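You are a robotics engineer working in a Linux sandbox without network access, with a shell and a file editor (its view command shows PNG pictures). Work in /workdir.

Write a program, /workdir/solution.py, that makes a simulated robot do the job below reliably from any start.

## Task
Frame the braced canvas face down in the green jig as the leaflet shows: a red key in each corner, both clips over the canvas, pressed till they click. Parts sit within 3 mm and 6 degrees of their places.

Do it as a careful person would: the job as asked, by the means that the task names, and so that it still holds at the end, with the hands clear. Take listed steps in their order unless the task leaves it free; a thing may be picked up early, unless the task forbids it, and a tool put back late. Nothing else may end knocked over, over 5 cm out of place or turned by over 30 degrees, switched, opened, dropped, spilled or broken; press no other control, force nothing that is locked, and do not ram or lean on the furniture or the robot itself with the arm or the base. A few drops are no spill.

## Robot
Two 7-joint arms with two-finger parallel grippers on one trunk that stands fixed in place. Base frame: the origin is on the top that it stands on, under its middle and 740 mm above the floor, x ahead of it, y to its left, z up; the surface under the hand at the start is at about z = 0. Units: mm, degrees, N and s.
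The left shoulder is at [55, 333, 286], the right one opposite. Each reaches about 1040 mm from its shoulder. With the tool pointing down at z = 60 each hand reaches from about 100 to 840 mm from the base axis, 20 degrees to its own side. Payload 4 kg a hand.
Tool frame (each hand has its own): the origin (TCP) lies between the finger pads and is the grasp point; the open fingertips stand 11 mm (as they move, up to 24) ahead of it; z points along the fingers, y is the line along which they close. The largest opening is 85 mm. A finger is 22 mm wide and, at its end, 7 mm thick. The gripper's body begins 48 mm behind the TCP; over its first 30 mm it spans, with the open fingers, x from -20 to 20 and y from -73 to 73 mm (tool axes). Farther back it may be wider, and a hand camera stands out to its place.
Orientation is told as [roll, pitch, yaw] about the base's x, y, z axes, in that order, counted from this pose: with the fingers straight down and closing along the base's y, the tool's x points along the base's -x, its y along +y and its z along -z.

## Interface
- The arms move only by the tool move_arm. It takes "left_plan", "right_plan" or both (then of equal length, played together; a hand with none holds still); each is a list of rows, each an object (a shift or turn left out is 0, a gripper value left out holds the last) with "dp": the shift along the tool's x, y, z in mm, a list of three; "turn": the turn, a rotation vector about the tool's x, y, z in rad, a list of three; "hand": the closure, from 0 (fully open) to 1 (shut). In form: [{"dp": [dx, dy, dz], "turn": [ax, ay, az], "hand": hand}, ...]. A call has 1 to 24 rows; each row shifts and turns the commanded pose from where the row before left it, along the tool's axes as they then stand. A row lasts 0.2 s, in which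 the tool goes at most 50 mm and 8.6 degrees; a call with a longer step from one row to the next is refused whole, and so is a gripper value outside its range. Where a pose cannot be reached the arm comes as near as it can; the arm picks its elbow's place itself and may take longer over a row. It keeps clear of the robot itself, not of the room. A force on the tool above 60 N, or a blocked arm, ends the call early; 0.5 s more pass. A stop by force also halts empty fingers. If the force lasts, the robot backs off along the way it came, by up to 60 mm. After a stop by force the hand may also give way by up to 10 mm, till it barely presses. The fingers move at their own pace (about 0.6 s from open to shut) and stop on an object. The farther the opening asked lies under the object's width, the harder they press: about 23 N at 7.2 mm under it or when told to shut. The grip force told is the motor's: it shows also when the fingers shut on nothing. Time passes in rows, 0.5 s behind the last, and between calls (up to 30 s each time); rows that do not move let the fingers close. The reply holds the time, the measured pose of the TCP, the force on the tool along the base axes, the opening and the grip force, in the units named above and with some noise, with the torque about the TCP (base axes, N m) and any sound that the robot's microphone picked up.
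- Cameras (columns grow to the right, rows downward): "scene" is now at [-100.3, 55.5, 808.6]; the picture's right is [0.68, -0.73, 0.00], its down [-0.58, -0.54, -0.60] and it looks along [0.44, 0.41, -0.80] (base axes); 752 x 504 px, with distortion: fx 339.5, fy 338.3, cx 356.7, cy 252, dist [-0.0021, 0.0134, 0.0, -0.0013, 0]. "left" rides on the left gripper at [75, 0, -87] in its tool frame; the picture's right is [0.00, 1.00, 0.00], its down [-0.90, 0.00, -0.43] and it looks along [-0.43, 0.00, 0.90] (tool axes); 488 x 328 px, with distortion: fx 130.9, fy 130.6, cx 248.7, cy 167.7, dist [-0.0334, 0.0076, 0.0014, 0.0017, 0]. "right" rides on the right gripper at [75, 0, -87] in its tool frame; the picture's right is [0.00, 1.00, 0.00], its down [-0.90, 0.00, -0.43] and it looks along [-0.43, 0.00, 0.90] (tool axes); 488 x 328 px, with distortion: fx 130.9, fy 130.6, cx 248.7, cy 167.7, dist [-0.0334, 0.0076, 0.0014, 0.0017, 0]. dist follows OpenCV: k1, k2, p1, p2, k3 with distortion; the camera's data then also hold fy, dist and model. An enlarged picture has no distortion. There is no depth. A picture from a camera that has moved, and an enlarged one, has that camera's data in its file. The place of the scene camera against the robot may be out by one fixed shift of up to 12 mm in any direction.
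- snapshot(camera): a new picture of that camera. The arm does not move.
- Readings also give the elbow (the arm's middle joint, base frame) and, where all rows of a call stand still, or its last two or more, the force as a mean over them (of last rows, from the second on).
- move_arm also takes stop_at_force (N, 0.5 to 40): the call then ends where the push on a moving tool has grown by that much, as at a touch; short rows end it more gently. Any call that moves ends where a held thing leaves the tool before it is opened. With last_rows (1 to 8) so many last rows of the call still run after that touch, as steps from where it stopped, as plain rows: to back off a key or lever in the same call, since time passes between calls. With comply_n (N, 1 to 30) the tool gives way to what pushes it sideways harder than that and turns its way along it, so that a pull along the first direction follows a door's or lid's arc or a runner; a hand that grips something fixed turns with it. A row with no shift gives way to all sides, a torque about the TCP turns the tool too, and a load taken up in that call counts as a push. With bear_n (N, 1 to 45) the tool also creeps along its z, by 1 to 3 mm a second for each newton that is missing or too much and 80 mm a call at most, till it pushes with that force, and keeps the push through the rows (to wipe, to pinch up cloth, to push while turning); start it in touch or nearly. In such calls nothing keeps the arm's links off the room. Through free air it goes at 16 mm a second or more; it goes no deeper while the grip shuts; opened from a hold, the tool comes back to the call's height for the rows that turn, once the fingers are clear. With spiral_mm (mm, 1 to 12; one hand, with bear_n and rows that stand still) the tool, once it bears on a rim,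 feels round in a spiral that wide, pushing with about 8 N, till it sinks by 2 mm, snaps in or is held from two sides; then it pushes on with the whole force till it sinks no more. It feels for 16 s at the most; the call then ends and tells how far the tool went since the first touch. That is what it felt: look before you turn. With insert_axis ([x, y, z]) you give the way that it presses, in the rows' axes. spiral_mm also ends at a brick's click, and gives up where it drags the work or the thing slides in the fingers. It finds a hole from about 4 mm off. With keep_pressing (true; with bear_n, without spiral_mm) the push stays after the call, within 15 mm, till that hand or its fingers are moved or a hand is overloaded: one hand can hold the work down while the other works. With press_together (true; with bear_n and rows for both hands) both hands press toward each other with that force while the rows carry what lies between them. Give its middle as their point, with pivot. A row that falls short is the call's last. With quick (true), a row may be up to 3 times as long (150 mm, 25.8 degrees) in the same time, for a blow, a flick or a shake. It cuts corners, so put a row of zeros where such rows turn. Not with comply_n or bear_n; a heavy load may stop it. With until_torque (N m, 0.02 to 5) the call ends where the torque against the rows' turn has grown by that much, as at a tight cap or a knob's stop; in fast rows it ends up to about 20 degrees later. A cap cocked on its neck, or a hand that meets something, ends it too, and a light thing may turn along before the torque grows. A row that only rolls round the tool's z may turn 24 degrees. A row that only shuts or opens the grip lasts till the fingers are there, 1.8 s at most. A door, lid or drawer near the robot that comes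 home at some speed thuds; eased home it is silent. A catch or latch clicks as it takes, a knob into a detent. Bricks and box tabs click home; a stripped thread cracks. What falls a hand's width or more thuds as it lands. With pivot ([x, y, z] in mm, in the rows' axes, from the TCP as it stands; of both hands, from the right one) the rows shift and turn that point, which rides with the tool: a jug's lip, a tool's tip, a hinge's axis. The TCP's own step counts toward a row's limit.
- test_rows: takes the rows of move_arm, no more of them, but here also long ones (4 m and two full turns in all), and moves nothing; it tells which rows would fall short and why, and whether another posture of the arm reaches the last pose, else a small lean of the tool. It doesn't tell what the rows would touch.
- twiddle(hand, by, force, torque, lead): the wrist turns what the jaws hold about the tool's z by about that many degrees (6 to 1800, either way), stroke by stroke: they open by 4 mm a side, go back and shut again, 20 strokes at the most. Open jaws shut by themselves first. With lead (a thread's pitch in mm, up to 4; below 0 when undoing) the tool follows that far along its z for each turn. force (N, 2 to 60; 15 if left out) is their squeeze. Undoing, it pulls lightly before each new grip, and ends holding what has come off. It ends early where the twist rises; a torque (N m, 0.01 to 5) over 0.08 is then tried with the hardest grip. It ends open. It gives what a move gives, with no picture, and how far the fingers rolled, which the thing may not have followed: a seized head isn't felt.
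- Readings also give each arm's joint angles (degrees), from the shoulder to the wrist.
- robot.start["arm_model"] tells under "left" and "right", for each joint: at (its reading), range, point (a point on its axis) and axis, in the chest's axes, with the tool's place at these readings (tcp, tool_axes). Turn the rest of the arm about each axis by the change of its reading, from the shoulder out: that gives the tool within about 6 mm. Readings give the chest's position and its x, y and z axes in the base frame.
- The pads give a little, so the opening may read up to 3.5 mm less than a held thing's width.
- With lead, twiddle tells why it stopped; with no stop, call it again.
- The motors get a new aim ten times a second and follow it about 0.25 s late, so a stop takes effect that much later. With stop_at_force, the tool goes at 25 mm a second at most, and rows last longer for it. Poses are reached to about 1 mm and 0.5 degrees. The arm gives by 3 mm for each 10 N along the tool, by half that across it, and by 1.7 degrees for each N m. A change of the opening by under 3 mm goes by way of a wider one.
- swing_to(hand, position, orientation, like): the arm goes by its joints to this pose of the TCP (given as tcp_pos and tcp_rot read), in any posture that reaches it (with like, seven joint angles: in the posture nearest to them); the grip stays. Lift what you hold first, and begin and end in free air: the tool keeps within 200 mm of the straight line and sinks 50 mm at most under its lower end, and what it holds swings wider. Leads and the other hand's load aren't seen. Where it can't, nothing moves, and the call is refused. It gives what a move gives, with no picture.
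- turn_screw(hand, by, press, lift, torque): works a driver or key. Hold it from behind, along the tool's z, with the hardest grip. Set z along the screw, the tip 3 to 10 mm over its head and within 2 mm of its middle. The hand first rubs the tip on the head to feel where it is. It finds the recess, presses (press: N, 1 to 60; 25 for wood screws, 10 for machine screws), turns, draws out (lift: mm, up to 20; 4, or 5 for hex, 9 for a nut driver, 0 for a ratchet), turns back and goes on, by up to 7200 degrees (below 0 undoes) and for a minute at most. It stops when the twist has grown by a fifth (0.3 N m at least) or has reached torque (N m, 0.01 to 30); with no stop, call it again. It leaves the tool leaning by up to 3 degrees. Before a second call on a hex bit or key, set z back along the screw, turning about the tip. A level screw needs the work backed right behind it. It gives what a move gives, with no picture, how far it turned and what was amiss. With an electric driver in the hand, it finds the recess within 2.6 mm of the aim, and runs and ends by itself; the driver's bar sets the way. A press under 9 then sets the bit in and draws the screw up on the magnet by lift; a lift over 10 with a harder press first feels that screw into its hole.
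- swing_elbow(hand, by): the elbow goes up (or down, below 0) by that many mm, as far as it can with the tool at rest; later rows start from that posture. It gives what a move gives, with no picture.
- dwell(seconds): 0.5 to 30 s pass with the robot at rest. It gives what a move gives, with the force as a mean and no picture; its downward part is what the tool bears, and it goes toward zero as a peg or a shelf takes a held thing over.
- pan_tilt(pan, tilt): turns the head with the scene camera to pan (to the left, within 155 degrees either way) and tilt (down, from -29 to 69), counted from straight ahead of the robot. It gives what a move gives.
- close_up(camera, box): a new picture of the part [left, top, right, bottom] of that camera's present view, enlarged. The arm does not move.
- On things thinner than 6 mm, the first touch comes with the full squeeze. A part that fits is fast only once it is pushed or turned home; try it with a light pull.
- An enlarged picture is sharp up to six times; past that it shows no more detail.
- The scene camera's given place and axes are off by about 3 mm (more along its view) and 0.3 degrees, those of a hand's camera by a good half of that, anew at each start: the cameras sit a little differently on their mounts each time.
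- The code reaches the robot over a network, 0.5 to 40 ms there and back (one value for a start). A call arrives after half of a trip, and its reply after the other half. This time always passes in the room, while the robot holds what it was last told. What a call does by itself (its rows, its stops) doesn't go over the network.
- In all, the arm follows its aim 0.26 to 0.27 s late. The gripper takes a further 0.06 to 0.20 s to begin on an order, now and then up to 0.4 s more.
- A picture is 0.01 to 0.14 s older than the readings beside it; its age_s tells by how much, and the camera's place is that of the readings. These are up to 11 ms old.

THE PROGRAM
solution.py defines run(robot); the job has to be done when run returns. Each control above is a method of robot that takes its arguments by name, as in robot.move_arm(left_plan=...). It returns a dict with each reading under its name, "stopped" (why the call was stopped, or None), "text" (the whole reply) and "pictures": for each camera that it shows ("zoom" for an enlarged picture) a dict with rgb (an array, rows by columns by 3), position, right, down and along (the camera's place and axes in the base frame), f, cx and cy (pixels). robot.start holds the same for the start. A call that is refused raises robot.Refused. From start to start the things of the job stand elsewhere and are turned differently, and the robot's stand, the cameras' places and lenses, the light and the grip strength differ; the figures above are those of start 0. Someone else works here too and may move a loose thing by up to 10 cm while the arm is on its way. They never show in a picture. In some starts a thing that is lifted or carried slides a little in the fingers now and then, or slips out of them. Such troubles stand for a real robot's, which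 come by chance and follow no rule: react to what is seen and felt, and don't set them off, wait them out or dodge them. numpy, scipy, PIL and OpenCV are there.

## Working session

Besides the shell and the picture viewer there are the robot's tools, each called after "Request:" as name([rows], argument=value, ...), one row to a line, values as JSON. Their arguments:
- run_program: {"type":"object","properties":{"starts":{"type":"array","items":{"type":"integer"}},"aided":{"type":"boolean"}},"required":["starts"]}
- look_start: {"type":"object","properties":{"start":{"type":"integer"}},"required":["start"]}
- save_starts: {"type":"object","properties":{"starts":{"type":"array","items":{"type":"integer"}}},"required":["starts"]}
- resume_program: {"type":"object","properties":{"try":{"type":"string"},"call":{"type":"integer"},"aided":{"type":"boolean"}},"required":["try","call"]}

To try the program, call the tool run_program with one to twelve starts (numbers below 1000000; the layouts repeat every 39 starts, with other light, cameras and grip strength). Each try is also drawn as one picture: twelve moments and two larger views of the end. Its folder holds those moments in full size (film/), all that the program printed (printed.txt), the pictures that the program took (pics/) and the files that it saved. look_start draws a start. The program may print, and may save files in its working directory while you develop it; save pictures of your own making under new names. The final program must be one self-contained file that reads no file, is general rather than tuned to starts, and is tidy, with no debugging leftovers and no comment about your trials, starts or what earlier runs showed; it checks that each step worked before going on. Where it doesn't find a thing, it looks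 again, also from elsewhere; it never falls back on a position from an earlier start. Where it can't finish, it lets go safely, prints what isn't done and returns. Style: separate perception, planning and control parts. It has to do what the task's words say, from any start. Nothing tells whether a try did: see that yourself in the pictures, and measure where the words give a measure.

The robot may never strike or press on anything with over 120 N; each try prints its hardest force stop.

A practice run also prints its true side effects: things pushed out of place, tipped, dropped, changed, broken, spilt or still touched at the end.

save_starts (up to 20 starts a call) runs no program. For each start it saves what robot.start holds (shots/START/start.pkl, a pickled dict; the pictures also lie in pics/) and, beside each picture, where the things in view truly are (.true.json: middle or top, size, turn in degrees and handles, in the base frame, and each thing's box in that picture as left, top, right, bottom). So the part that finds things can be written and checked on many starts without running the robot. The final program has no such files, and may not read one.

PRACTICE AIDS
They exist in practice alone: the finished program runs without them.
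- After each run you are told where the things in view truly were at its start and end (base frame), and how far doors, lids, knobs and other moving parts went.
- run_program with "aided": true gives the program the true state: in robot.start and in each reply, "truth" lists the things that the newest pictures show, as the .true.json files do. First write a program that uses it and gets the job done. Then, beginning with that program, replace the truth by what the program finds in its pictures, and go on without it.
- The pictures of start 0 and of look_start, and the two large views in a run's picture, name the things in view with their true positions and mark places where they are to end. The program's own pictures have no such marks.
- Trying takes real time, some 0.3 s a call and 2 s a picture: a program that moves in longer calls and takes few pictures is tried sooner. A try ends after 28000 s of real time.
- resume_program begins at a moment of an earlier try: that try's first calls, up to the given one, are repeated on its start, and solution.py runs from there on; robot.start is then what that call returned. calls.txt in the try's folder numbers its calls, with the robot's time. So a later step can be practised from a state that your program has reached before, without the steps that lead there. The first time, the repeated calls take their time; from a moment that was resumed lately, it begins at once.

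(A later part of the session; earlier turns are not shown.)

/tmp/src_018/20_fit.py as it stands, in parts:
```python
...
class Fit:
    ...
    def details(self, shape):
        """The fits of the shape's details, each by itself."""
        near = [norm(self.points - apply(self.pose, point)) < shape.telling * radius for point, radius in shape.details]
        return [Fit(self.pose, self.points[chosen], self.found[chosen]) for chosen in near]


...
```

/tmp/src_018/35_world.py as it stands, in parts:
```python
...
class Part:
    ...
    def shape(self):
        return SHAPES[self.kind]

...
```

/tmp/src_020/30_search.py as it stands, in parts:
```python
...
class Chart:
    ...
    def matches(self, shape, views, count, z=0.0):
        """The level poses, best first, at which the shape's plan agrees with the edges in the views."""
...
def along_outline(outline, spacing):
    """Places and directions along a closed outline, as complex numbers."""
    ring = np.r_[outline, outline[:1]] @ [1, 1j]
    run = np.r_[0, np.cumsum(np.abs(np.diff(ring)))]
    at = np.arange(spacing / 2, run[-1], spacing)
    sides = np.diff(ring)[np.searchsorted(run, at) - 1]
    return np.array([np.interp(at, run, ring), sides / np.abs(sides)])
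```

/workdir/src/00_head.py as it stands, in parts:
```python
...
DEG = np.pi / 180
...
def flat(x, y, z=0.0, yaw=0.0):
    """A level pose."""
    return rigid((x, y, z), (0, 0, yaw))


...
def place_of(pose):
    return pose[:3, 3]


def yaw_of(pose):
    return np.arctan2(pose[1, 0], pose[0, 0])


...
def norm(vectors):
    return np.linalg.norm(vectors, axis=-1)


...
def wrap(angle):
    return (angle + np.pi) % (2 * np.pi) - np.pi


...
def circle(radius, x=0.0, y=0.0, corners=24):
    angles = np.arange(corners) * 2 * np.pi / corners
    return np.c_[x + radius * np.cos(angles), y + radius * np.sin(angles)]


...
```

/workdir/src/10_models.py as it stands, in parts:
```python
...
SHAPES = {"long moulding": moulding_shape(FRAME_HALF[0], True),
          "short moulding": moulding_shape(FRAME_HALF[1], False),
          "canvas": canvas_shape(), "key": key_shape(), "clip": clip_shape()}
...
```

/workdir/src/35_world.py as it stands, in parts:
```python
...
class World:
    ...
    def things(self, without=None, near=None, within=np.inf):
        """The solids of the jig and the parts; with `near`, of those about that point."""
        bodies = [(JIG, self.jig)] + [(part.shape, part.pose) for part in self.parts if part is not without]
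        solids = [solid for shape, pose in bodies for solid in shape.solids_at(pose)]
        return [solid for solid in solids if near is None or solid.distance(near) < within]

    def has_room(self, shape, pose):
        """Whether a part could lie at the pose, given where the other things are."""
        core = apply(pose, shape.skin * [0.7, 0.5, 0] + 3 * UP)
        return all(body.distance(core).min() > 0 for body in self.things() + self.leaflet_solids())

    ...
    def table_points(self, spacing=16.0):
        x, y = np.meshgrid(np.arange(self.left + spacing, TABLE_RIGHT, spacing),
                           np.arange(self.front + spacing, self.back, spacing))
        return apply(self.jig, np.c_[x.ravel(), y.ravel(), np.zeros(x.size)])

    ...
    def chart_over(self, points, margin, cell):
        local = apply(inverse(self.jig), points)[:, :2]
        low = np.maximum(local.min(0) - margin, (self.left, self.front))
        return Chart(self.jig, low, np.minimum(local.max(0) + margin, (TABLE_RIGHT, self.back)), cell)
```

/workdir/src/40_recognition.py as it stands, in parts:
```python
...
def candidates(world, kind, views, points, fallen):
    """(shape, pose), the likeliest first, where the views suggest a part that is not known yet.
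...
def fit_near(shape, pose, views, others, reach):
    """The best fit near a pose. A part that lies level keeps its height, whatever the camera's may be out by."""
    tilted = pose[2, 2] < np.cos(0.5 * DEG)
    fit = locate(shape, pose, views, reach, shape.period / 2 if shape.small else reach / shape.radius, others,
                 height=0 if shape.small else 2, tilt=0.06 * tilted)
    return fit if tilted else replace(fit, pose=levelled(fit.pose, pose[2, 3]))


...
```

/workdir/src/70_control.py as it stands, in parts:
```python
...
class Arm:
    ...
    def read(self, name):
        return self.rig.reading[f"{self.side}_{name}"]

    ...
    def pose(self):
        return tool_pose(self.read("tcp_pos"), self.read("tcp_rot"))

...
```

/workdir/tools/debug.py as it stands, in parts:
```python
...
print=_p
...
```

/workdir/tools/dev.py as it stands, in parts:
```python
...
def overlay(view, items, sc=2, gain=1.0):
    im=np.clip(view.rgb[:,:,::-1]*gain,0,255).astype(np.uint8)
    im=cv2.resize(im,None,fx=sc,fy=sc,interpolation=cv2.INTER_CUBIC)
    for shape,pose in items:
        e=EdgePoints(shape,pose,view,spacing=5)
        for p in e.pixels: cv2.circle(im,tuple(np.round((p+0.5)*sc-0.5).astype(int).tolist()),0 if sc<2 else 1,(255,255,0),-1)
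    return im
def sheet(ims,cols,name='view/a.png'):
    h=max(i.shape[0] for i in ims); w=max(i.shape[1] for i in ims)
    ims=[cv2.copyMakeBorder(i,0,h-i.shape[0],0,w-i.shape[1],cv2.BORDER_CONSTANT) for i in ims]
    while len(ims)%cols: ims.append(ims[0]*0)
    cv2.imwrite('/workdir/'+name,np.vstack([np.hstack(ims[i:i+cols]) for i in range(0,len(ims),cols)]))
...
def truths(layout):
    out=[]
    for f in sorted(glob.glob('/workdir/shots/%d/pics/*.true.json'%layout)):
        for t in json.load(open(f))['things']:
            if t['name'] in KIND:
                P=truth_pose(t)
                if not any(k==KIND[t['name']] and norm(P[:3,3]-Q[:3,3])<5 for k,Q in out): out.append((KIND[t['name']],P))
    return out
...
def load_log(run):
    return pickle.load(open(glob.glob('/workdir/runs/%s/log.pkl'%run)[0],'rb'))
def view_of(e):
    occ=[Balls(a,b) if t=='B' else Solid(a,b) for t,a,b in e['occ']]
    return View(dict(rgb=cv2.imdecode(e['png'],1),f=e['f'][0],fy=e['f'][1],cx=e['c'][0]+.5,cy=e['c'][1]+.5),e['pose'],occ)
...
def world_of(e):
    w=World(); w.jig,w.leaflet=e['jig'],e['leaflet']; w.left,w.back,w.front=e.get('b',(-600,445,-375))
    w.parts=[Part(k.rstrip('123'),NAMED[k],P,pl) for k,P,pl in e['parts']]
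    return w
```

```bash
cd /workdir; cat tools/debug.py; cat tools/dev.py; cat tools/hook_roll.py; cat /tmp/ed.py; cat /tmp/t30.py
```

```text
# ---------------- development wrapper (never part of the final program) ----------------
import sys, pickle, time as _time, traceback
np.set_printoptions(suppress=True,precision=1,linewidth=200)
LOG=[]; _T0=_time.time(); _JOB=[None]
_OUT=open('trace.txt','w')
_print=print
_N=[0]
_NAME={s:k+('' if i==0 else str(i)) for k,l in LIES.items() for i,s in enumerate(l)}
def _p(*a):
    t='[%4.0f|%3d]'%(_JOB[0].rig.reading['time'],_N[0])
    _print(t,*a,file=_OUT,flush=True)
    if a[0].startswith(('END','Trace','Not','Giving','The ','REFUSED')): _print(t,*[str(x)[-700:] for x in a])
print=_p
def _xy(P): return '(%.1f %.1f %.1f|%.1f%s)'%(P[0,3],P[1,3],P[2,3],yaw_of(P)/DEG,' t%.0f'%(np.arccos(P[2,2])/DEG) if P[2,2]<0.9999 else '')
def _d(P): return '(%.1f %.1f %.1f|%.1f %.1f %.1f)'%(*P[:3,3],*(turn_of(P)/DEG))
def _wrap(cls,name,after=None,before=None):
    f=getattr(cls,name) if cls else globals()[name]
    def g(*a,**k):
        s=before(*a,**k) if before else None
        r=f(*a,**k)
        if after: after(r,s,*a,**k)
        return r
    if cls: setattr(cls,name,g)
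    else: globals()[name]=g
_call0=Rig.call
def _call(rig,control,**k):
    try: r=_call0(rig,control,**k)
    except NoWay as e:
        _p('REFUSED',str(e)); _p('  from',[a.posture/DEG for a in rig.arms],{n:np.array(v) for n,v in k.items() if 'plan' not in n}); raise
    _N[0]+=1
    if r.get('stopped') and 'as much as was asked' not in r['stopped']: _p('STOPPED',control,r['stopped'][:110],[place_of(a.pose) for a in rig.arms if a.pose[2,3]<500])
    if 'spiral_mm' in k: _p('  spiral',r['text'][:300].replace('\n',' | '))
    m=re.search(r'heard:.*',r.get('text',''))
    if m: _p('   ',m.group(0))
    return r
Rig.call=_call
def _zoom(v,s,cam,*a,**k):
    occ=[('B',o.centres,np.array(o.radii)) if isinstance(o,Balls) else ('S',o.corners,o.planes) for o in v.occluders]
    arm=getattr(cam,'arm',None); v.idx=len(LOG)
    LOG.append(dict(png=cv2.imencode('.png',v.rgb)[1],f=v.focal,c=v.centre,pose=v.pose,occ=occ,cam=cam.name,n=_N[0],tool=arm.pose if arm else None,
        parts=[(_NAME[p.shape],p.pose,p.place) for p in cam.world.parts],jig=cam.world.jig,leaflet=cam.world.leaflet,b=(cam.world.left,cam.world.back,cam.world.front),load=(_NAME[arm.load.part.shape],arm.load.in_tool) if arm and arm.load else None))
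_wrap(Camera,'zoom',_zoom)
def _ix(views): return [v.idx for v in views] if len(views)<5 else '%d..%d'%(views[0].idx,views[-1].idx)
_wrap(Watcher,'survey_room',lambda r,s,w:_p('room',_xy(w.world.jig),'leaf',_xy(w.world.leaflet),w.world.left,w.world.back,w.world.front,'dz %.1f'%w.head.correction[2,3]))
_wrap(None,'fit_mount',lambda r,s,sh,P,views,o:_p('mount',_d(r[0]),'score %.2f'%r[1].score,'jig',_xy(r[1].pose),_ix(views)))
_fits=[]
_wrap(None,'locate',lambda r,s,*a,**k:_fits.append(r))
def _sc(f): return '%.2f:'%f.score+' '.join('%.2f'%d for d in f.detail_scores)
def _rec(r,s,shapes,pose,views,*a,**k):
    if views:
        f=max(_fits,key=lambda f:f.score+0.03*(f.shape is shapes[0]))
        _p('  rec',_NAME[f.shape],'OK' if r else 'NO',_xy(f.pose),'d',_xy(inverse(pose)@f.pose),_sc(f),'alt '+' '.join('%.2f'%g.score for g in _fits if g is not f) if len(_fits)>1 else '',_ix(views))
_wrap(None,'recognise',_rec,lambda *a,**k:_fits.clear())
_wrap(None,'shows_key',lambda r,s,P,views:_p('  key seen',r,_ix(views)))
_wrap(None,'fit_in_hand',lambda r,s,load,tool,views:_p('  inhand',_NAME[load.part.shape],_sc(r),_d(rigid(apply(inverse(tool),place_of(r.pose))-place_of(load.in_tool),turn_of(inverse(tool)@r.pose@inverse(load.in_tool)))),_ix(views)))
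_wrap(Planner,'transfer',lambda r,s,pl,parts,st:_p('PLAN',_NAME[parts[0].shape],r and '%s %s -> %s %s lean %.0f gc %.1f open %.0f cost %.1f'%(r.side,_xy(r.part.pose),r.goal.place,_xy(r.goal.pose),np.degrees(np.arcsin(r.grasp.tool[2,0])),r.grasp.cost,r.grasp.opening,r.cost),'%.1fs'%(_time.process_time()-s)),lambda *a:_time.process_time())
_wrap(Arm,'grip',lambda r,s,arm:arm.opening>3 and _p('  grip %.1f F %.0f'%(r,arm.read('grasp_force')),'err',place_of(arm.pose)-place_of(arm.aim)))
def _low(r,s,job,arm,pose,*a,**k): _p('  lower left %.1f'%r,'part-seat',_d(inverse(pose)@arm.pose@arm.load.in_tool),'F',np.array(arm.read('contact_force')))
_wrap(Hands,'lower',_low); _wrap(Hands,'feel_in',_low)
_wrap(Hands,'poise',lambda r,s,*a:r or _p('  poise touched'))
_wrap(Hands,'drag',lambda r,s,h,arm,part,t,g:_p('  dragged to',_xy(part.pose)))
_wrap(Hands,'press',lambda r,s,job,arm,*a:_p('  press %.1f'%r,'F',np.array(arm.read('contact_force'))))
def _frame(r,s,w,*a,**k): _p('  frame',' '.join(_xy(inverse(w.world.nominal(p.kind,p.place))@p.pose) for p in w.world.fitted('long moulding','short moulding')),_ix(r))
_wrap(Watcher,'measure_frame',_frame)
_wrap(Job,'check',lambda r,s,job,part:_p('FITTED',part.kind,part.place,_xy(inverse(job.world.nominal(part.kind,part.place))@part.pose),len(LOG)-1))
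_wrap(Watcher,'search',lambda r,s,w,*a,**k:_p('FOUND',r,len(w.world.parts),'cpu %.0f'%(_time.process_time()-s)),lambda *a,**k:_time.process_time())
_wrap(Mover,'go_to_see',lambda r,s,m,pt,d,**k:_p('see',np.atleast_2d(pt).mean(0),len(pt),r and r.side,len(LOG)))
_wrap(Space,'route',lambda r,s,*a,**k:(r is None or len(r)>2 or _time.process_time()-s>2) and _p('  route',r and len(r),'%.1fs'%(_time.process_time()-s)),lambda *a,**k:_time.process_time())
class _Stop(Exception): pass
_STOP=globals().get('STOP_AFTER'); _LIMIT=globals().get('LIMIT',1500)
_Job=Job
class Job(_Job):
    def __init__(self,robot): _JOB[0]=self; super().__init__(robot)
    def advance(self):
        if _STOP and _STOP in ('survey',self.world.next_kind()) or self.rig.reading['time']>_LIMIT: raise _Stop()
        return super().advance()
if 'HOOK' in globals(): exec(HOOK)
_run=run
def run(robot):
    try: _run(robot)
    except _Stop: pass
    except Exception: _p('Trace',traceback.format_exc())
    job=_JOB[0]
    _p('END real %.0f cpu %.0f pics %d'%(_time.time()-_T0,_time.process_time(),len(LOG)),'fitted',len(job.world.fitted(*PLACES)))
    pickle.dump(dict(log=LOG,final=[(_NAME[p.shape],p.pose,p.place) for p in job.world.parts],jig=job.world.jig),open('log.pkl','wb'))
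import glob, pickle, json, time, sys
for f in sorted(glob.glob('/workdir/src/*.py')):
    exec(compile(open(f).read(), f, 'exec'))
np.set_printoptions(suppress=True,precision=2,linewidth=200)
def overlay(view, items, sc=2, gain=1.0):
    im=np.clip(view.rgb[:,:,::-1]*gain,0,255).astype(np.uint8)
    im=cv2.resize(im,None,fx=sc,fy=sc,interpolation=cv2.INTER_CUBIC)
    for shape,pose in items:
        e=EdgePoints(shape,pose,view,spacing=5)
        for p in e.pixels: cv2.circle(im,tuple(np.round((p+0.5)*sc-0.5).astype(int).tolist()),0 if sc<2 else 1,(255,255,0),-1)
    return im
def sheet(ims,cols,name='view/a.png'):
    h=max(i.shape[0] for i in ims); w=max(i.shape[1] for i in ims)
    ims=[cv2.copyMakeBorder(i,0,h-i.shape[0],0,w-i.shape[1],cv2.BORDER_CONSTANT) for i in ims]
    while len(ims)%cols: ims.append(ims[0]*0)
    cv2.imwrite('/workdir/'+name,np.vstack([np.hstack(ims[i:i+cols]) for i in range(0,len(ims),cols)]))
def tool_of(e):
    T=np.eye(4); T[:3,:3]=e['R']; T[:3,3]=e['p']; return T
KIND={'long frame moulding':'long moulding','short frame moulding':'short moulding','butterfly key':'key','braced canvas':'canvas','canvas clip':'clip'}
def truth_pose(t):
    k=KIND[t['name']]; P=flat(t['centre'][0],t['centre'][1],0,t['yaw']*DEG)
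    return P@flat(0,{'long moulding':-3.5,'short moulding':-3.5,'clip':-11.5}.get(k,0))
def truths(layout):
    out=[]
    for f in sorted(glob.glob('/workdir/shots/%d/pics/*.true.json'%layout)):
        for t in json.load(open(f))['things']:
            if t['name'] in KIND:
                P=truth_pose(t)
                if not any(k==KIND[t['name']] and norm(P[:3,3]-Q[:3,3])<5 for k,Q in out): out.append((KIND[t['name']],P))
    return out
def tiles(start):
    d=pickle.load(open('/workdir/runs/014_start%d/tiles.pkl'%start,'rb'))
    vs=[View(dict(rgb=e['rgb'],f=e['f'][0],fy=e['f'][1],cx=e['c'][0]+.5,cy=e['c'][1]+.5),e['pose'],[Balls(*e['occ'])]) for e in d['log']]
    return d,vs
def true_world(k):
    s=pickle.load(open('/workdir/shots/%d/start.pkl'%k,'rb')); JJ=pickle.load(open('/workdir/tools/jigs.pkl','rb'))
    w=World(); w.jig=JJ[k]; w.left,w.back,w.front=-600,445,-375
    x,y=w.jig[:2,3]; yaw=round(yaw_of(w.jig)/DEG/45)*45; w.jig=flat(round((x-45)/50)*50+45,round(y/50)*50,0,-np.pi/2) if yaw==-90 else flat(347,217,0,yaw*DEG)
    C={a:Chain(s['arm_model'][a],s['chest position']) for a in ('left','right')}
    q={a:np.radians(s[a+'_joint angles']) for a in C}
    p=s['pictures']['scene']; v=View(p,camera_pose(p),[Balls.joined([C[a].body(q[a]) for a in C])])
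    w.leaflet=find_leaflet(w.jig,v)
    w.parts=[Part(kk,SHAPES[kk],P) for kk,P in truths(k)+([('key',flat(60.1,405.2,0,47*DEG))] if k==3 else [])]
    return w,C,q
def load_log(run):
    return pickle.load(open(glob.glob('/workdir/runs/%s/log.pkl'%run)[0],'rb'))
def view_of(e):
    occ=[Balls(a,b) if t=='B' else Solid(a,b) for t,a,b in e['occ']]
    return View(dict(rgb=cv2.imdecode(e['png'],1),f=e['f'][0],fy=e['f'][1],cx=e['c'][0]+.5,cy=e['c'][1]+.5),e['pose'],occ)
def bright(rgb):
    g=200/max(np.percentile(rgb,97),1); return np.clip(rgb[:,:,::-1]*max(g,1),0,255).astype(np.uint8).copy()
NAMED={k+('' if i==0 else str(i)):s for k,l in LIES.items() for i,s in enumerate(l)}
NAME={s:k for k,s in NAMED.items()}
def world_of(e):
    w=World(); w.jig,w.leaflet=e['jig'],e['leaflet']; w.left,w.back,w.front=e.get('b',(-600,445,-375))
    w.parts=[Part(k.rstrip('123'),NAMED[k],P,pl) for k,P,pl in e['parts']]
    return w
# topple mouldings on purpose (by tripping them the wrong way), then let the job go on
def _wrong_roll(job,part,sign):
    sh=part.shape; pl=job.planner
    if sh not in ROLLED[part.kind]: G=Grip([(14.5,0)],22,across(34),either_way((22,0.8),(44,2.3)))
    else: G=GRIPS[sh]
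    fake=Shape('any'); GRIPS[fake]=G
    turn=flat(0,0,0,np.pi*(sign>0))
    tilt=rigid(turn=(ROLLING,0,0))@turn; tilt=shifted(tilt,(14-sh.corners_at(tilt)[:,2].min())*UP)
    spots=pl.handiest(pl.free_spots(replace(part,shape=ROLLED[part.kind][1]),5),np.s_[:60:3])
    goals=[Goal(s@tilt) for s in spots]
    for _ in range(3):
        tr=pl.direct([part],goals,job.mover.starts(),grasps(fake)); arm=job.rig.arm(tr.side); cam=job.watcher.cameras[arm]
        if cam.calibrated: break
        job.watcher.calibrate(arm)
    job.mover.go(arm,tr.posture); arm.open_to(tr.grasp.opening)
    P=part.pose; job.watcher.measure(cam,part)
    if gap_between(P,part.pose)[1]>1 or part.shape is not sh: _p('other lie'); return part
    job.hands.pick(arm,part,tr.grasp,tr.goal)
    (g,overs,costs),=pl.deliveries(pl.space(arm.side),part,tr.grasp,[tr.goal])
    job.mover.go(arm,overs[np.argmin(costs+travel(arm.posture,overs)[0])])
    pose=g.pose
    if not arm.line(arm.tool_for(shifted(pose,12*UP)),step=5,touch=5): job.hands.lower(arm,pose,6,pose[2,3]+14)
    arm.trim(shifted(arm.pose,0.5*UP)); arm.sweep(sweep_from(pose@turn),arm.opening+6); arm.load=None; arm.rise(70)
    known=list(job.world.parts); job.watcher.find(part.kind,place_of(pose))
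    new=[p for p in job.world.parts if p not in known][0]; _p('NOW',_NAME[new.shape],_xy(new.pose)); return new
_ts=Job.take_stock
def _ts2(job):
    _ts(job)
    if not hasattr(job,'did'):
        job.did=1
        kind=KINDS[int(round(job.world.jig[1,3]/50))%len(KINDS)]
        part=min(job.world.loose(kind),key=lambda p:min(abs(norm(p.pose[:2,3]-a.chain.shoulder[:2])-480) for a in job.rig.arms))
        part=_wrong_roll(job,part,-1)
        if part.shape is ROLLED[kind][0]: part=_wrong_roll(job,part,1)
    return True
Job.take_stock=_ts2
def sub(f,a,b):
    f='/workdir/'+f
    s=open(f).read(); assert s.count(a)==1,(f,s.count(a),a); open(f,'w').write(s.replace(a,b))
def between(f,a,b,new):
    f='/workdir/'+f
    s=open(f).read(); i=s.index(a); j=s.index(b,i+1) if b else len(s); open(f,'w').write(s[:i]+new+s[j:])
exec(open('/workdir/tools/dev.py').read())
for k,l in ROLLED.items():
    for s in l: print(NAME[s],sorted({h for o,h in s.plan}),len(s.plan))
L=load_log('020_start44')['log']
w=world_of(L[106])
for ix in ((106,107),range(64,78),range(79,104)):
    views=[view_of(L[i]) for i in ix]; print([L[i]['cam'][0] for i in ix])
    pts=w.table_points(); pts=pts[norm(pts[:,:2]-(280,129))<260]
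    ch=w.chart_over(pts,120,3)
    for sh in LIES['short moulding']:
        t=time.time(); m=ch.matches(sh,views,40); m=[(s,P) for s,P in m if w.has_room(sh,P) and not w.has_twin('short moulding',P)]
        print(NAME[sh],'%.1fs'%(time.time()-t),' '.join('%.2f(%.0f %.0f|%.0f)'%(s,P[0,3],P[1,3],yaw_of(P)/DEG) for s,P in m[:5]))
        if m:
            P=m[0][1]; f=fit_near(sh,P,views,w.things(near=place_of(P),within=140),16); print('    ',f.pose[:3,3],yaw_of(f.pose)/DEG,f.score,np.array(f.detail_scores))
```

```bash
cd /workdir; head -c 5000 runs/022_start41/trace.txt; ls runs/022_start41
```

```text
[   0|  2] room (287.7 295.8 0.0|-90.0) leaf (465.2 298.9 0.0|-92.7) -600 444 -376 dz -1.9
[   2| 11]   rec short moulding OK (148.1 138.1 -0.8|143.2) d (0.0 -0.0 -0.8|-0.0) 0.85:0.72 0.65  3..9
[   2| 11]   rec short moulding OK (266.9 14.5 -0.5|180.0) d (-0.0 0.0 -0.5|0.0) 0.69:0.56 0.72  3..9
[   2| 11]   rec canvas OK (251.6 -105.3 -1.6|-9.1) d (0.0 -0.0 -1.6|0.0) 0.90:0.88 0.88 0.87 0.90  3..9
[   2| 12]   rec key OK (371.1 600.6 0.0|22.5) d (-0.0 -0.0 0.0|0.2) 0.80:0.80  [10]
[   2| 13]   rec key OK (503.5 723.4 0.0|-83.7) d (0.2 -1.2 0.0|-10.1) 0.81:0.81  [11]
[   2| 14]   rec clip OK (471.5 580.3 0.0|-168.8) d (-0.3 -0.1 0.0|-0.7) 0.72:0.72  [12]
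[   2| 15]   rec clip NO (255.4 -301.9 0.0|89.4) d (4.4 4.6 0.0|-3.3) 0.40:0.40  [13]
[   2| 16]   rec clip NO (170.2 -356.7 0.0|-89.2) d (-0.0 -0.1 0.0|-0.0) 0.40:0.40  [14]
[  71| 37] mount (0.3 -1.4 1.5|-0.0 -0.0 -0.0) score 0.89 jig (294.8 299.3 0.0|-89.9) 21..29
[  76| 38] see [ 180.3 -356.6    5. ] 1 left 30
[  93| 41] see [182.8 576.2   0. ] 211 left 31
[  93| 45]   rec key OK (131.8 516.4 0.0|54.8) d (-0.2 -0.1 0.0|0.7) 0.77:0.77  [34]
[  93| 46]   rec key OK (319.3 792.6 0.0|55.8) d (0.1 -0.1 0.0|0.1) 0.85:0.85  [35]
[  93| 47]   rec clip OK (286.1 647.8 0.0|61.6) d (-0.3 -0.3 0.0|-1.5) 0.75:0.75  [36]
[ 118| 48] see [667.2 514.8   0. ] 87 left 37
[ 137| 51] see [7.5 5.3 0. ] 9 left 38
[ 166| 54] see [152.1 783.9   0. ] 1 left 39
[ 166| 55] see [694.8 245.9   0. ] 74 None 40
[ 201| 57] see [-68.5 -20.    0. ] 4 left 40
[ 201| 58] see [685.2 431.4   0. ] 9 None 41
[ 201| 58] FOUND False 9 cpu 145
[ 201| 58] Trace Traceback (most recent call last):
  File "solution.py", line 2814, in run
    try: _run(robot)
         ~~~~^^^^^^^
  File "solution.py", line 2729, in run
    job.work()
    ~~~~~~~~^^
  File "solution.py", line 2540, in work
    self.persist(self.take_stock)
    ~~~~~~~~~~~~^^^^^^^^^^^^^^^^^
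  File "solution.py", line 2554, in persist
    if step():
       ~~~~^^
  File "solution.py", line 2851, in _ts2
    part=min(job.world.loose(kind),key=lambda p:min(abs(norm(p.pose[:2,3]-a.chain.shoulder[:2])-480) for a in job.rig.arms))
ValueError: min() iterable argument is empty

[ 201| 58] END real 288 cpu 147 pics 41 fitted 0
calls.txt
film
film.png
log.pkl
pics
printed.txt
solution.py
trace.txt
```

```bash
cd /workdir; cat > /tmp/t40.py <<'E'
exec(open('/workdir/tools/dev.py').read())
L=load_log('022_start41')['log']
print([(i,e['cam'][0],e['n']) for i,e in enumerate(L)])
print([(k,P[:2,3],yaw_of(P)/DEG) for k,P in truths(2) if 'long' in k])
for ix,wi in ((range(3,10),10),(list(range(3,10))+list(range(15,21)),21),(list(range(3,10))+list(range(15,21))+[30,31,32,33],34)):
    w=world_of(L[wi]); views=[view_of(L[i]) for i in ix]
    pts=w.table_points(); sh=SHAPES['long moulding']
    ch=w.chart_over(pts,sh.radius+20,3)
    m=ch.matches(sh,views,40)
    print(' '.join('%.2f(%.0f %.0f|%.0f)%s'%(s,P[0,3],P[1,3],yaw_of(P)/DEG,'' if w.has_room(sh,P) else 'x') for s,P in m[:25]))
    for sh,P in candidates(w,'long moulding',views,pts,False):
        f=fit_near(sh,P,views,w.things(near=place_of(P),within=170),16); print('    ',f.pose[:3,3],round(yaw_of(f.pose)/DEG),round(f.score,2),np.array(f.detail_scores))
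E
timeout 300 python3 /tmp/t40.py
```

```text
[(0, 's', 1), (1, 's', 2), (2, 's', 4), (3, 's', 5), (4, 's', 6), (5, 's', 7), (6, 's', 8), (7, 's', 9), (8, 's', 10), (9, 's', 11), (10, 's', 12), (11, 's', 13), (12, 's', 14), (13, 's', 15), (14, 's', 16), (15, 's', 19), (16, 's', 20), (17, 's', 22), (18, 's', 23), (19, 's', 24), (20, 'l', 26), (21, 'l', 27), (22, 'l', 28), (23, 'l', 29), (24, 'l', 30), (25, 'l', 32), (26, 'l', 33), (27, 'l', 34), (28, 'l', 36), (29, 'l', 37), (30, 'l', 39), (31, 'l', 42), (32, 'l', 43), (33, 'l', 44), (34, 'l', 45), (35, 'l', 46), (36, 'l', 47), (37, 'l', 49), (38, 'l', 52), (39, 'l', 55), (40, 'l', 58)]
[('long moulding', array([311.12, 496.5 ]), np.float64(2.0)), ('long moulding', array([106.85, 615.4 ]), np.float64(166.0))]
0.52(458 209|-94)x 0.51(422 263|90) 0.51(455 191|-94)x 0.51(422 245|90) 0.50(458 227|-94)x 0.49(292 14|180)x 0.49(422 281|90) 0.49(422 227|90) 0.49(425 302|86) 0.48(167 122|142)x 0.48(425 320|86) 0.47(125 155|142)x 0.47(422 209|90) 0.47(455 173|-94)x 0.47(241 14|180)x 0.47(152 134|142)x 0.46(428 335|86) 0.45(274 14|180)x 0.45(428 353|86) 0.45(458 251|-94)x 0.45(428 371|86) 0.44(461 290|-94)x 0.44(259 11|180)x 0.44(140 146|142)x 0.44(464 323|-94)x
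     [428.2  268.11   0.  ] 87 0.4 [0.04 0.01]
     [426.55 234.96   0.  ] 87 0.4 [0.05 0.01]
     [428.2  268.11   0.  ] 87 0.4 [0.04 0.01]
     [426.38 234.05   0.  ] 87 0.4 [ 0.05 -0.01]
     [429.35 291.05   0.  ] 87 0.39 [ 0.02 -0.02]
     [431.04 321.45   0.  ] 87 0.39 [ 0.03 -0.03]
     [418.87 212.57   0.  ] 90 0.37 [0.01 0.  ]
     [431.97 337.86   0.  ] 87 0.39 [ 0.02 -0.02]
     [432.06 340.49   0.  ] 87 0.39 [ 0.02 -0.02]
     [433.87 376.26   0.  ] 87 0.39 [ 0.02 -0.02]
0.46(458 209|-94)x 0.46(425 266|90) 0.46(458 191|-94)x 0.45(425 284|90) 0.45(461 224|-94)x 0.44(425 248|90) 0.44(428 311|86) 0.44(428 329|86) 0.44(292 14|180)x 0.44(428 347|86) 0.44(431 374|86) 0.43(347 488|180) 0.43(170 125|145)x 0.43(425 230|90) 0.42(467 356|-94)x 0.42(329 488|180) 0.42(241 14|180)x 0.41(128 155|142)x 0.41(116 761|76) 0.41(464 323|-94)x 0.41(461 242|86)x 0.41(152 137|142)x 0.41(464 296|-94)x 0.41(455 176|-94)x 0.41(311 488|-0)
     [427.57 254.5    0.  ] 87 0.36 [ 0.02 -0.  ]
     [428.27 268.14   0.  ] 87 0.36 [0.03 0.01]
     [426.56 234.84   0.  ] 87 0.36 [0.04 0.01]
     [430.23 305.21   0.  ] 87 0.35 [ 0.03 -0.02]
     [431.87 334.56   0.  ] 87 0.36 [ 0.01 -0.  ]
     [432.3  346.62   0.  ] 87 0.36 [ 0.03 -0.01]
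     [433.59 367.98   0.  ] 87 0.37 [ 0.02 -0.  ]
     [334.89 491.28   0.  ] -178 0.51 [0.02]
     [426.56 234.91   0.  ] 87 0.36 [0.04 0.01]
     [311.75 490.64   0.  ] -178 0.52 [-0.]
0.61(104 611|166) 0.58(311 491|0) 0.55(89 617|166) 0.55(119 608|166) 0.53(296 494|0) 0.51(134 605|170) 0.50(326 494|0) 0.50(74 620|166) 0.49(281 491|0) 0.47(459 210|-93)x 0.47(308 455|-3)x 0.47(149 602|170) 0.46(290 455|177)x 0.46(341 491|-180) 0.45(456 192|-93) 0.45(426 267|90)x 0.45(426 285|90)x 0.45(291 14|-180)x 0.45(459 228|-93)x 0.45(426 312|87)x 0.44(429 330|87)x 0.44(429 348|87)x 0.44(423 252|90)x 0.44(59 623|166) 0.44(275 458|177)x
     [106.61 614.3    0.  ] 166 0.6 [0.47 0.04]
     [306.36 494.     0.  ] 1 0.66 [0.02 0.44]
     [106.61 614.31   0.  ] 166 0.6 [0.47 0.04]
     [106.67 614.29   0.  ] 166 0.59 [0.47 0.04]
     [306.22 493.97   0.  ] 1 0.66 [-0.    0.44]
     [127.45 609.15   0.  ] 166 0.54 [0.05]
     [307.11 494.3    0.  ] 2 0.69 [0.21 0.44]
     [ 85.79 617.03   0.  ] 168 0.5 [0.   0.21]
     [290.31 493.08   0.  ] 1 0.53 [0.04 0.04]
     [133.05 607.81   0.  ] 166 0.52 [0.02]
```

```bash
cd /workdir; cat > /tmp/t41.py <<'E'
exec(open('/workdir/tools/dev.py').read())
L=load_log('022_start41')['log']
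T=[(SHAPES[k],P) for k,P in truths(2) if 'long' in k]
ims=[]
for i in (5,8,15,16,17,18,31,32,33):
    v=view_of(L[i]); im=overlay(v,T,1,1.2); im=cv2.resize(im,(600,402)); cv2.putText(im,str(i),(5,20),0,0.7,(0,255,255),2); ims.append(im)
sheet(ims,3)
E
timeout 300 python3 /tmp/t41.py
```

```text
(no output)
```

View /workdir/view/a.png

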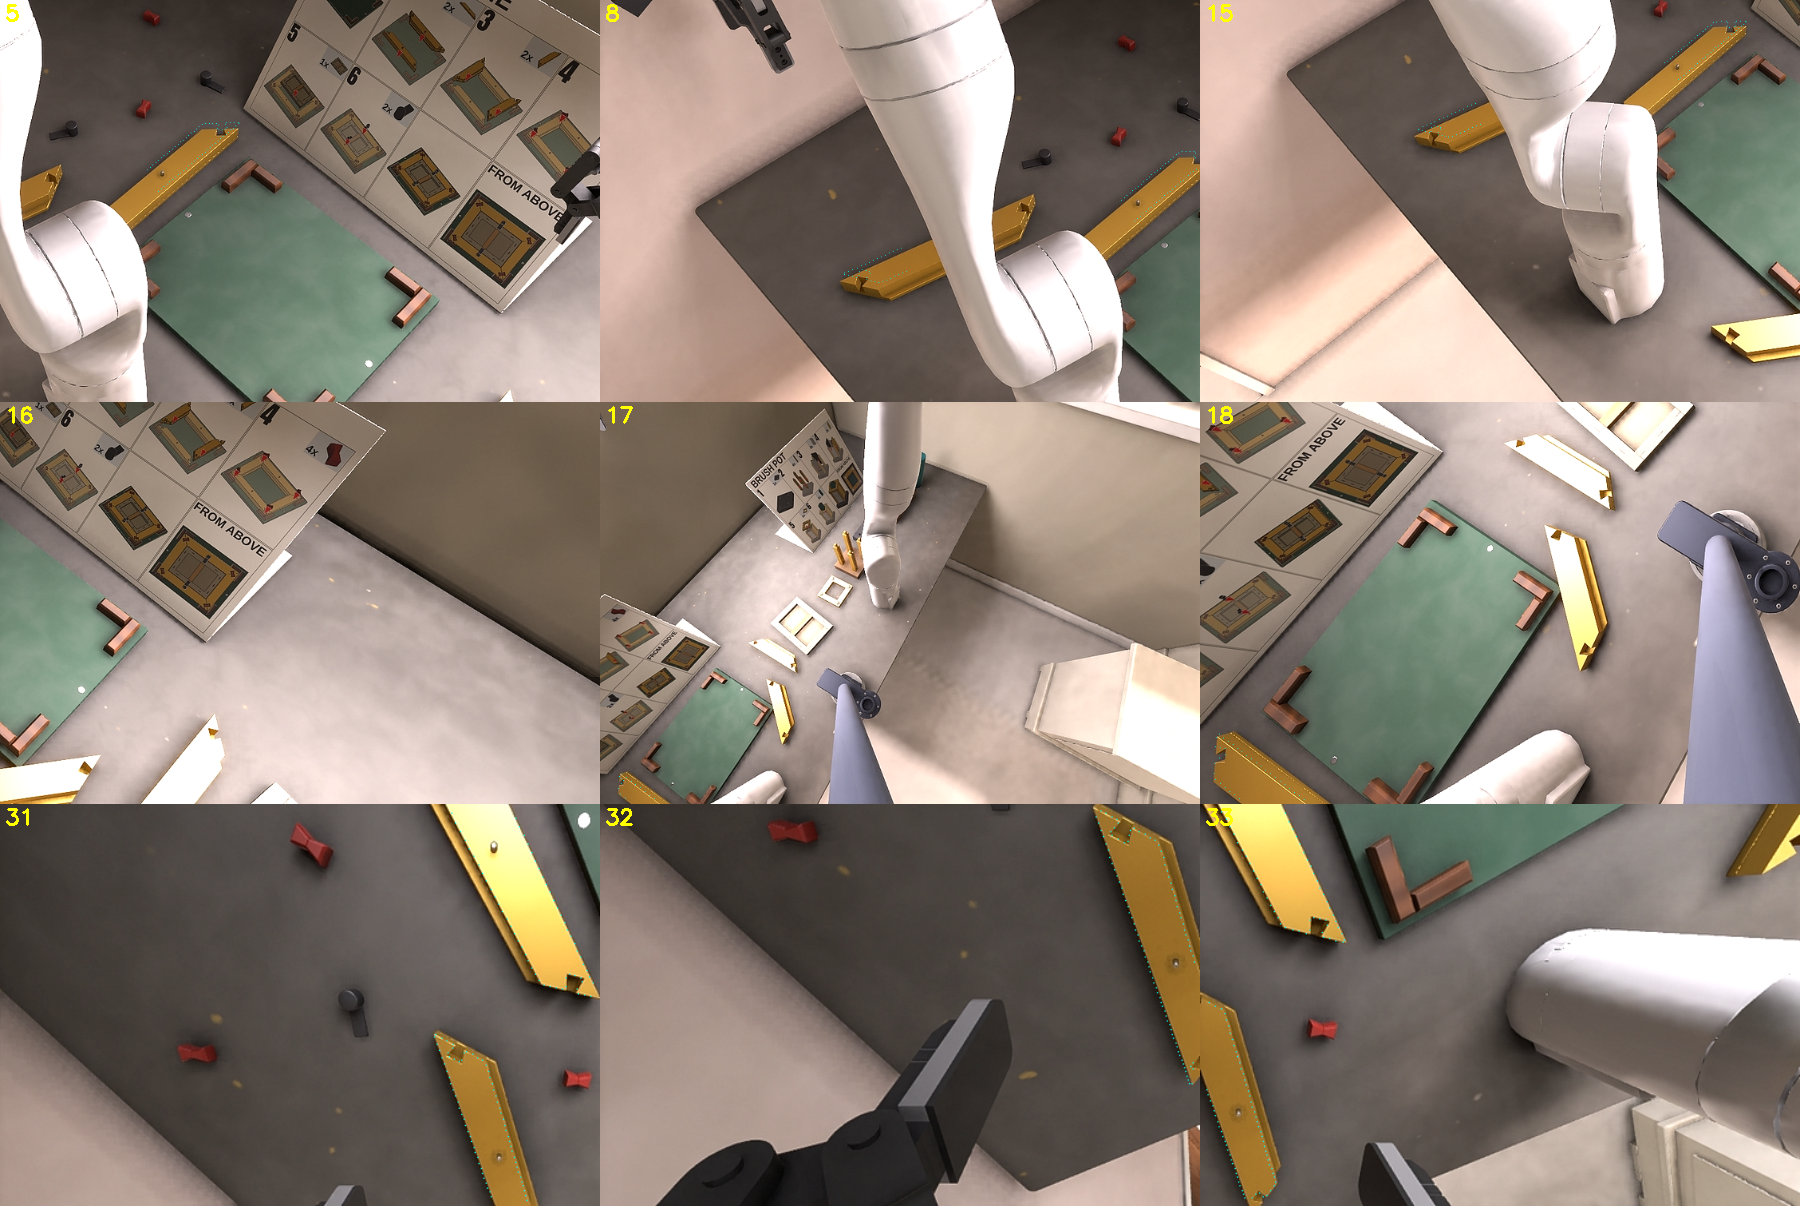

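```bash
cd /workdir; ls -d runs/0{15,16,17,18,19,20,21,22}_* | tr '\n' ' '; cat > /tmp/t42.py <<'E'
exec(open('/workdir/tools/dev.py').read())
import os
def matches2(self, shape, views, count, z, power, damp):
        radius = max(norm(outline).max() for outline, _ in shape.plan)
        padded = [fft.next_fast_len(int(n + radius / self.cell)) for n in self.size[::-1]]
        layers = {}
        for outline, height in shape.plan:
            layers.setdefault(height, []).append(along_outline(outline, self.cell))
        layers = [(fft.fft2(self.edges(views, shape.cue, z + height, 1.2), padded), *np.hstack(parts)) for height, parts in layers.items()]
        det=np.array([p[0]+1j*p[1] for p,r in shape.details]); r=shape.details[0][1]
        W=[1+power*(np.abs(pl[:,None]-det).min(1)<0.7*r) for _,pl,_ in layers]
        total = sum(w.sum() for w in W)
        best, best_yaw = np.full(padded, -1, np.float32), np.zeros(padded, np.float32)
        for yaw in np.linspace(0, shape.period, int(shape.period * radius / self.cell / 2.5), endpoint=False):
            spectrum = 0
            for (edges, places, directions),w in zip(layers,W):
                cells, stencil = places * np.exp(1j * yaw) / self.cell, np.zeros(padded, np.complex64)
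                np.add.at(stencil, (np.round(cells.imag).astype(int), np.round(cells.real).astype(int)), -w*(directions * np.exp(1j * yaw)) ** 2)
                spectrum = spectrum + edges * fft.fft2(stencil).conj()
            score = fft.ifft2(spectrum).real / total
            best_yaw[score > best] = yaw
            best = np.maximum(best, score)
        out={}
        for d in damp:
            b = best[:self.size[1], :self.size[0]].copy(); found = []
            for _ in range(count):
                row, column = np.unravel_index(np.argmax(b), b.shape)
                pose = self.frame @ flat(column * self.cell, row * self.cell, z, best_yaw[row, column])
                found.append((float(b[row, column]), pose))
                cv2.circle(b, (int(column), int(row)), int(16 / self.cell), -1, -1)
                e=radius/self.cell*np.array([np.cos(best_yaw[row,column]),np.sin(best_yaw[row,column])])
                m=np.zeros(b.shape,np.uint8); cv2.line(m,tuple((np.array([column,row])-e).astype(int).tolist()),tuple((np.array([column,row])+e).astype(int).tolist()),1,int(24/self.cell))
                b[m>0]*=d
            out[d]=found
        return out
for run in sys.argv[1:]:
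    L=load_log(run)['log']; k=int(run.split('start')[1])%39
    # first scan: scene views taken while no part is known
    ix=[i for i,e in enumerate(L[:25]) if e['cam']=='scene' and not e['parts'] and e['jig'] is not None and e['leaflet'] is not None and e['f'][0]>400]
    w=world_of(L[ix[-1]]); views=[view_of(L[i]) for i in ix]; pts=w.table_points()
    line=run
    for kind in ('long moulding','short moulding'):
        sh=SHAPES[kind]; ch=w.chart_over(pts,sh.radius+20,3); T=[P for kk,P in truths(k) if kk==kind]
        for power in (0,2,4):
            for d,m in matches2(ch,sh,views,40,0,power,(1,0.8)).items():
                m=[(s,P) for s,P in m if w.has_room(sh,P)]
                r=[next(('%d/%.0f'%(i,100*s) for i,(s,P) in enumerate(m) if norm(P[:2,3]-Q[:2,3])<20 and abs(wrap(yaw_of(P)-yaw_of(Q)))<0.2),'--') for Q in T]
                line+=' |'+' '.join('%-5s'%x for x in r)
        line+='\n'+' '*len(run)
    print(line.rstrip(),flush=True)
E
(timeout 500 python3 /tmp/t42.py 022_start41 022_start45 022_start49 022_start56 020_start42 020_start43 > /tmp/o1 2>&1 &  timeout 500 python3 /tmp/t42.py 020_start44 020_start54 020_start57 020_start58 019_start0 019_start47 > /tmp/o2 2>&1; wait); echo; cat /tmp/o1 /tmp/o2
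```

```text
runs/015_start0 runs/015_start3 runs/016_start39 runs/016_start42 runs/016_start45 runs/016_start47 runs/016_start49 runs/016_start50 runs/016_start56 runs/016_start58 runs/017_start13 runs/017_start17 runs/017_start3 runs/017_start5 runs/018_start3 runs/018_start44 runs/018_start45 runs/018_start47 runs/018_start49 runs/018_start50 runs/018_start52 runs/018_start58 runs/019_start0 runs/019_start42 runs/019_start45 runs/019_start47 runs/020_start42 runs/020_start43 runs/020_start44 runs/020_start45 runs/020_start49 runs/020_start54 runs/020_start57 runs/020_start58 runs/021_start41 runs/021_start45 runs/021_start49 runs/021_start56 runs/022_start41 runs/022_start45 runs/022_start49 runs/022_start56 
022_start41 |--    --    |--    --    |--    --    |--    --    |--    --    |--    --   
            |0/64  1/59  |0/64  1/59  |0/52  1/48  |0/52  1/48  |0/48  1/44  |0/48  1/44
022_start45 |--    --    |--    --    |--    --    |--    --    |--    --    |--    --   
            |1/63  0/64  |1/63  0/64  |0/52  1/52  |0/52  1/52  |0/48  1/48  |0/48  1/48
022_start49 |0/73  --    |0/73  --    |0/58  --    |0/58  --    |0/53  --    |0/53  --   
            |0/67  2/65  |0/67  2/65  |0/54  1/53  |0/54  1/53  |0/49  1/49  |0/49  1/49
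022_start56 |1/71  0/75  |1/71  0/75  |1/58  0/62  |1/58  0/62  |1/53  0/57  |1/53  0/57 
            |9/59  1/67  |4/59  1/67  |4/50  1/54  |3/50  1/54  |3/47  1/50  |2/47  1/50
020_start42 |1/71  0/73  |1/71  0/73  |1/59  0/60  |1/59  0/60  |1/54  0/55  |1/54  0/55 
            |1/64  0/67  |1/64  0/67  |1/52  0/53  |1/52  0/53  |1/48  0/49  |1/48  0/49
020_start43 |7/49  0/54  |3/49  0/54  |2/39  0/44  |2/39  0/44  |3/36  0/40  |3/36  0/40 
            |0/70  1/64  |0/70  1/64  |0/57  1/51  |0/57  1/51  |0/53  1/47  |0/53  1/47
020_start44 |0/56  --    |0/56  --    |0/41  --    |0/41  --    |4/36  --    |2/36  --   
            |0/62  1/62  |0/62  1/62  |1/50  0/52  |1/50  0/52  |1/47  0/48  |1/47  0/48
020_start54 |--    --    |--    --    |--    --    |--    --    |--    --    |--    --   
            |0/63  3/53  |0/63  2/53  |0/52  4/38  |0/52  3/38  |0/48  17/32 |0/48  9/32
020_start57 |3/47  18/41 |2/47  5/41  |3/37  --    |1/37  9/33  |3/33  --    |1/33  14/30
            |0/58  1/56  |0/58  1/56  |0/49  1/45  |0/49  1/45  |0/46  1/42  |0/46  1/42
020_start58 |0/74  1/70  |0/74  1/70  |0/61  1/57  |0/61  1/57  |0/56  1/52  |0/56  1/52 
            |0/68  1/67  |0/68  1/67  |0/55  1/55  |0/55  1/55  |0/51  1/50  |0/51  1/50
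019_start0 |--    0/71  |--    0/71  |--    0/57  |--    0/57  |--    0/52  |--    0/52 
           |1/62  2/62  |1/62  2/62  |2/48  1/49  |2/48  1/49  |2/44  1/45  |2/44  1/45
019_start47 |1/76  0/76  |1/76  0/76  |0/63  1/63  |0/63  1/63  |0/58  1/58  |0/58  1/58 
            |0/69  1/68  |0/69  1/68  |0/56  1/54  |0/56  1/54  |0/51  1/50  |0/51  1/50
```

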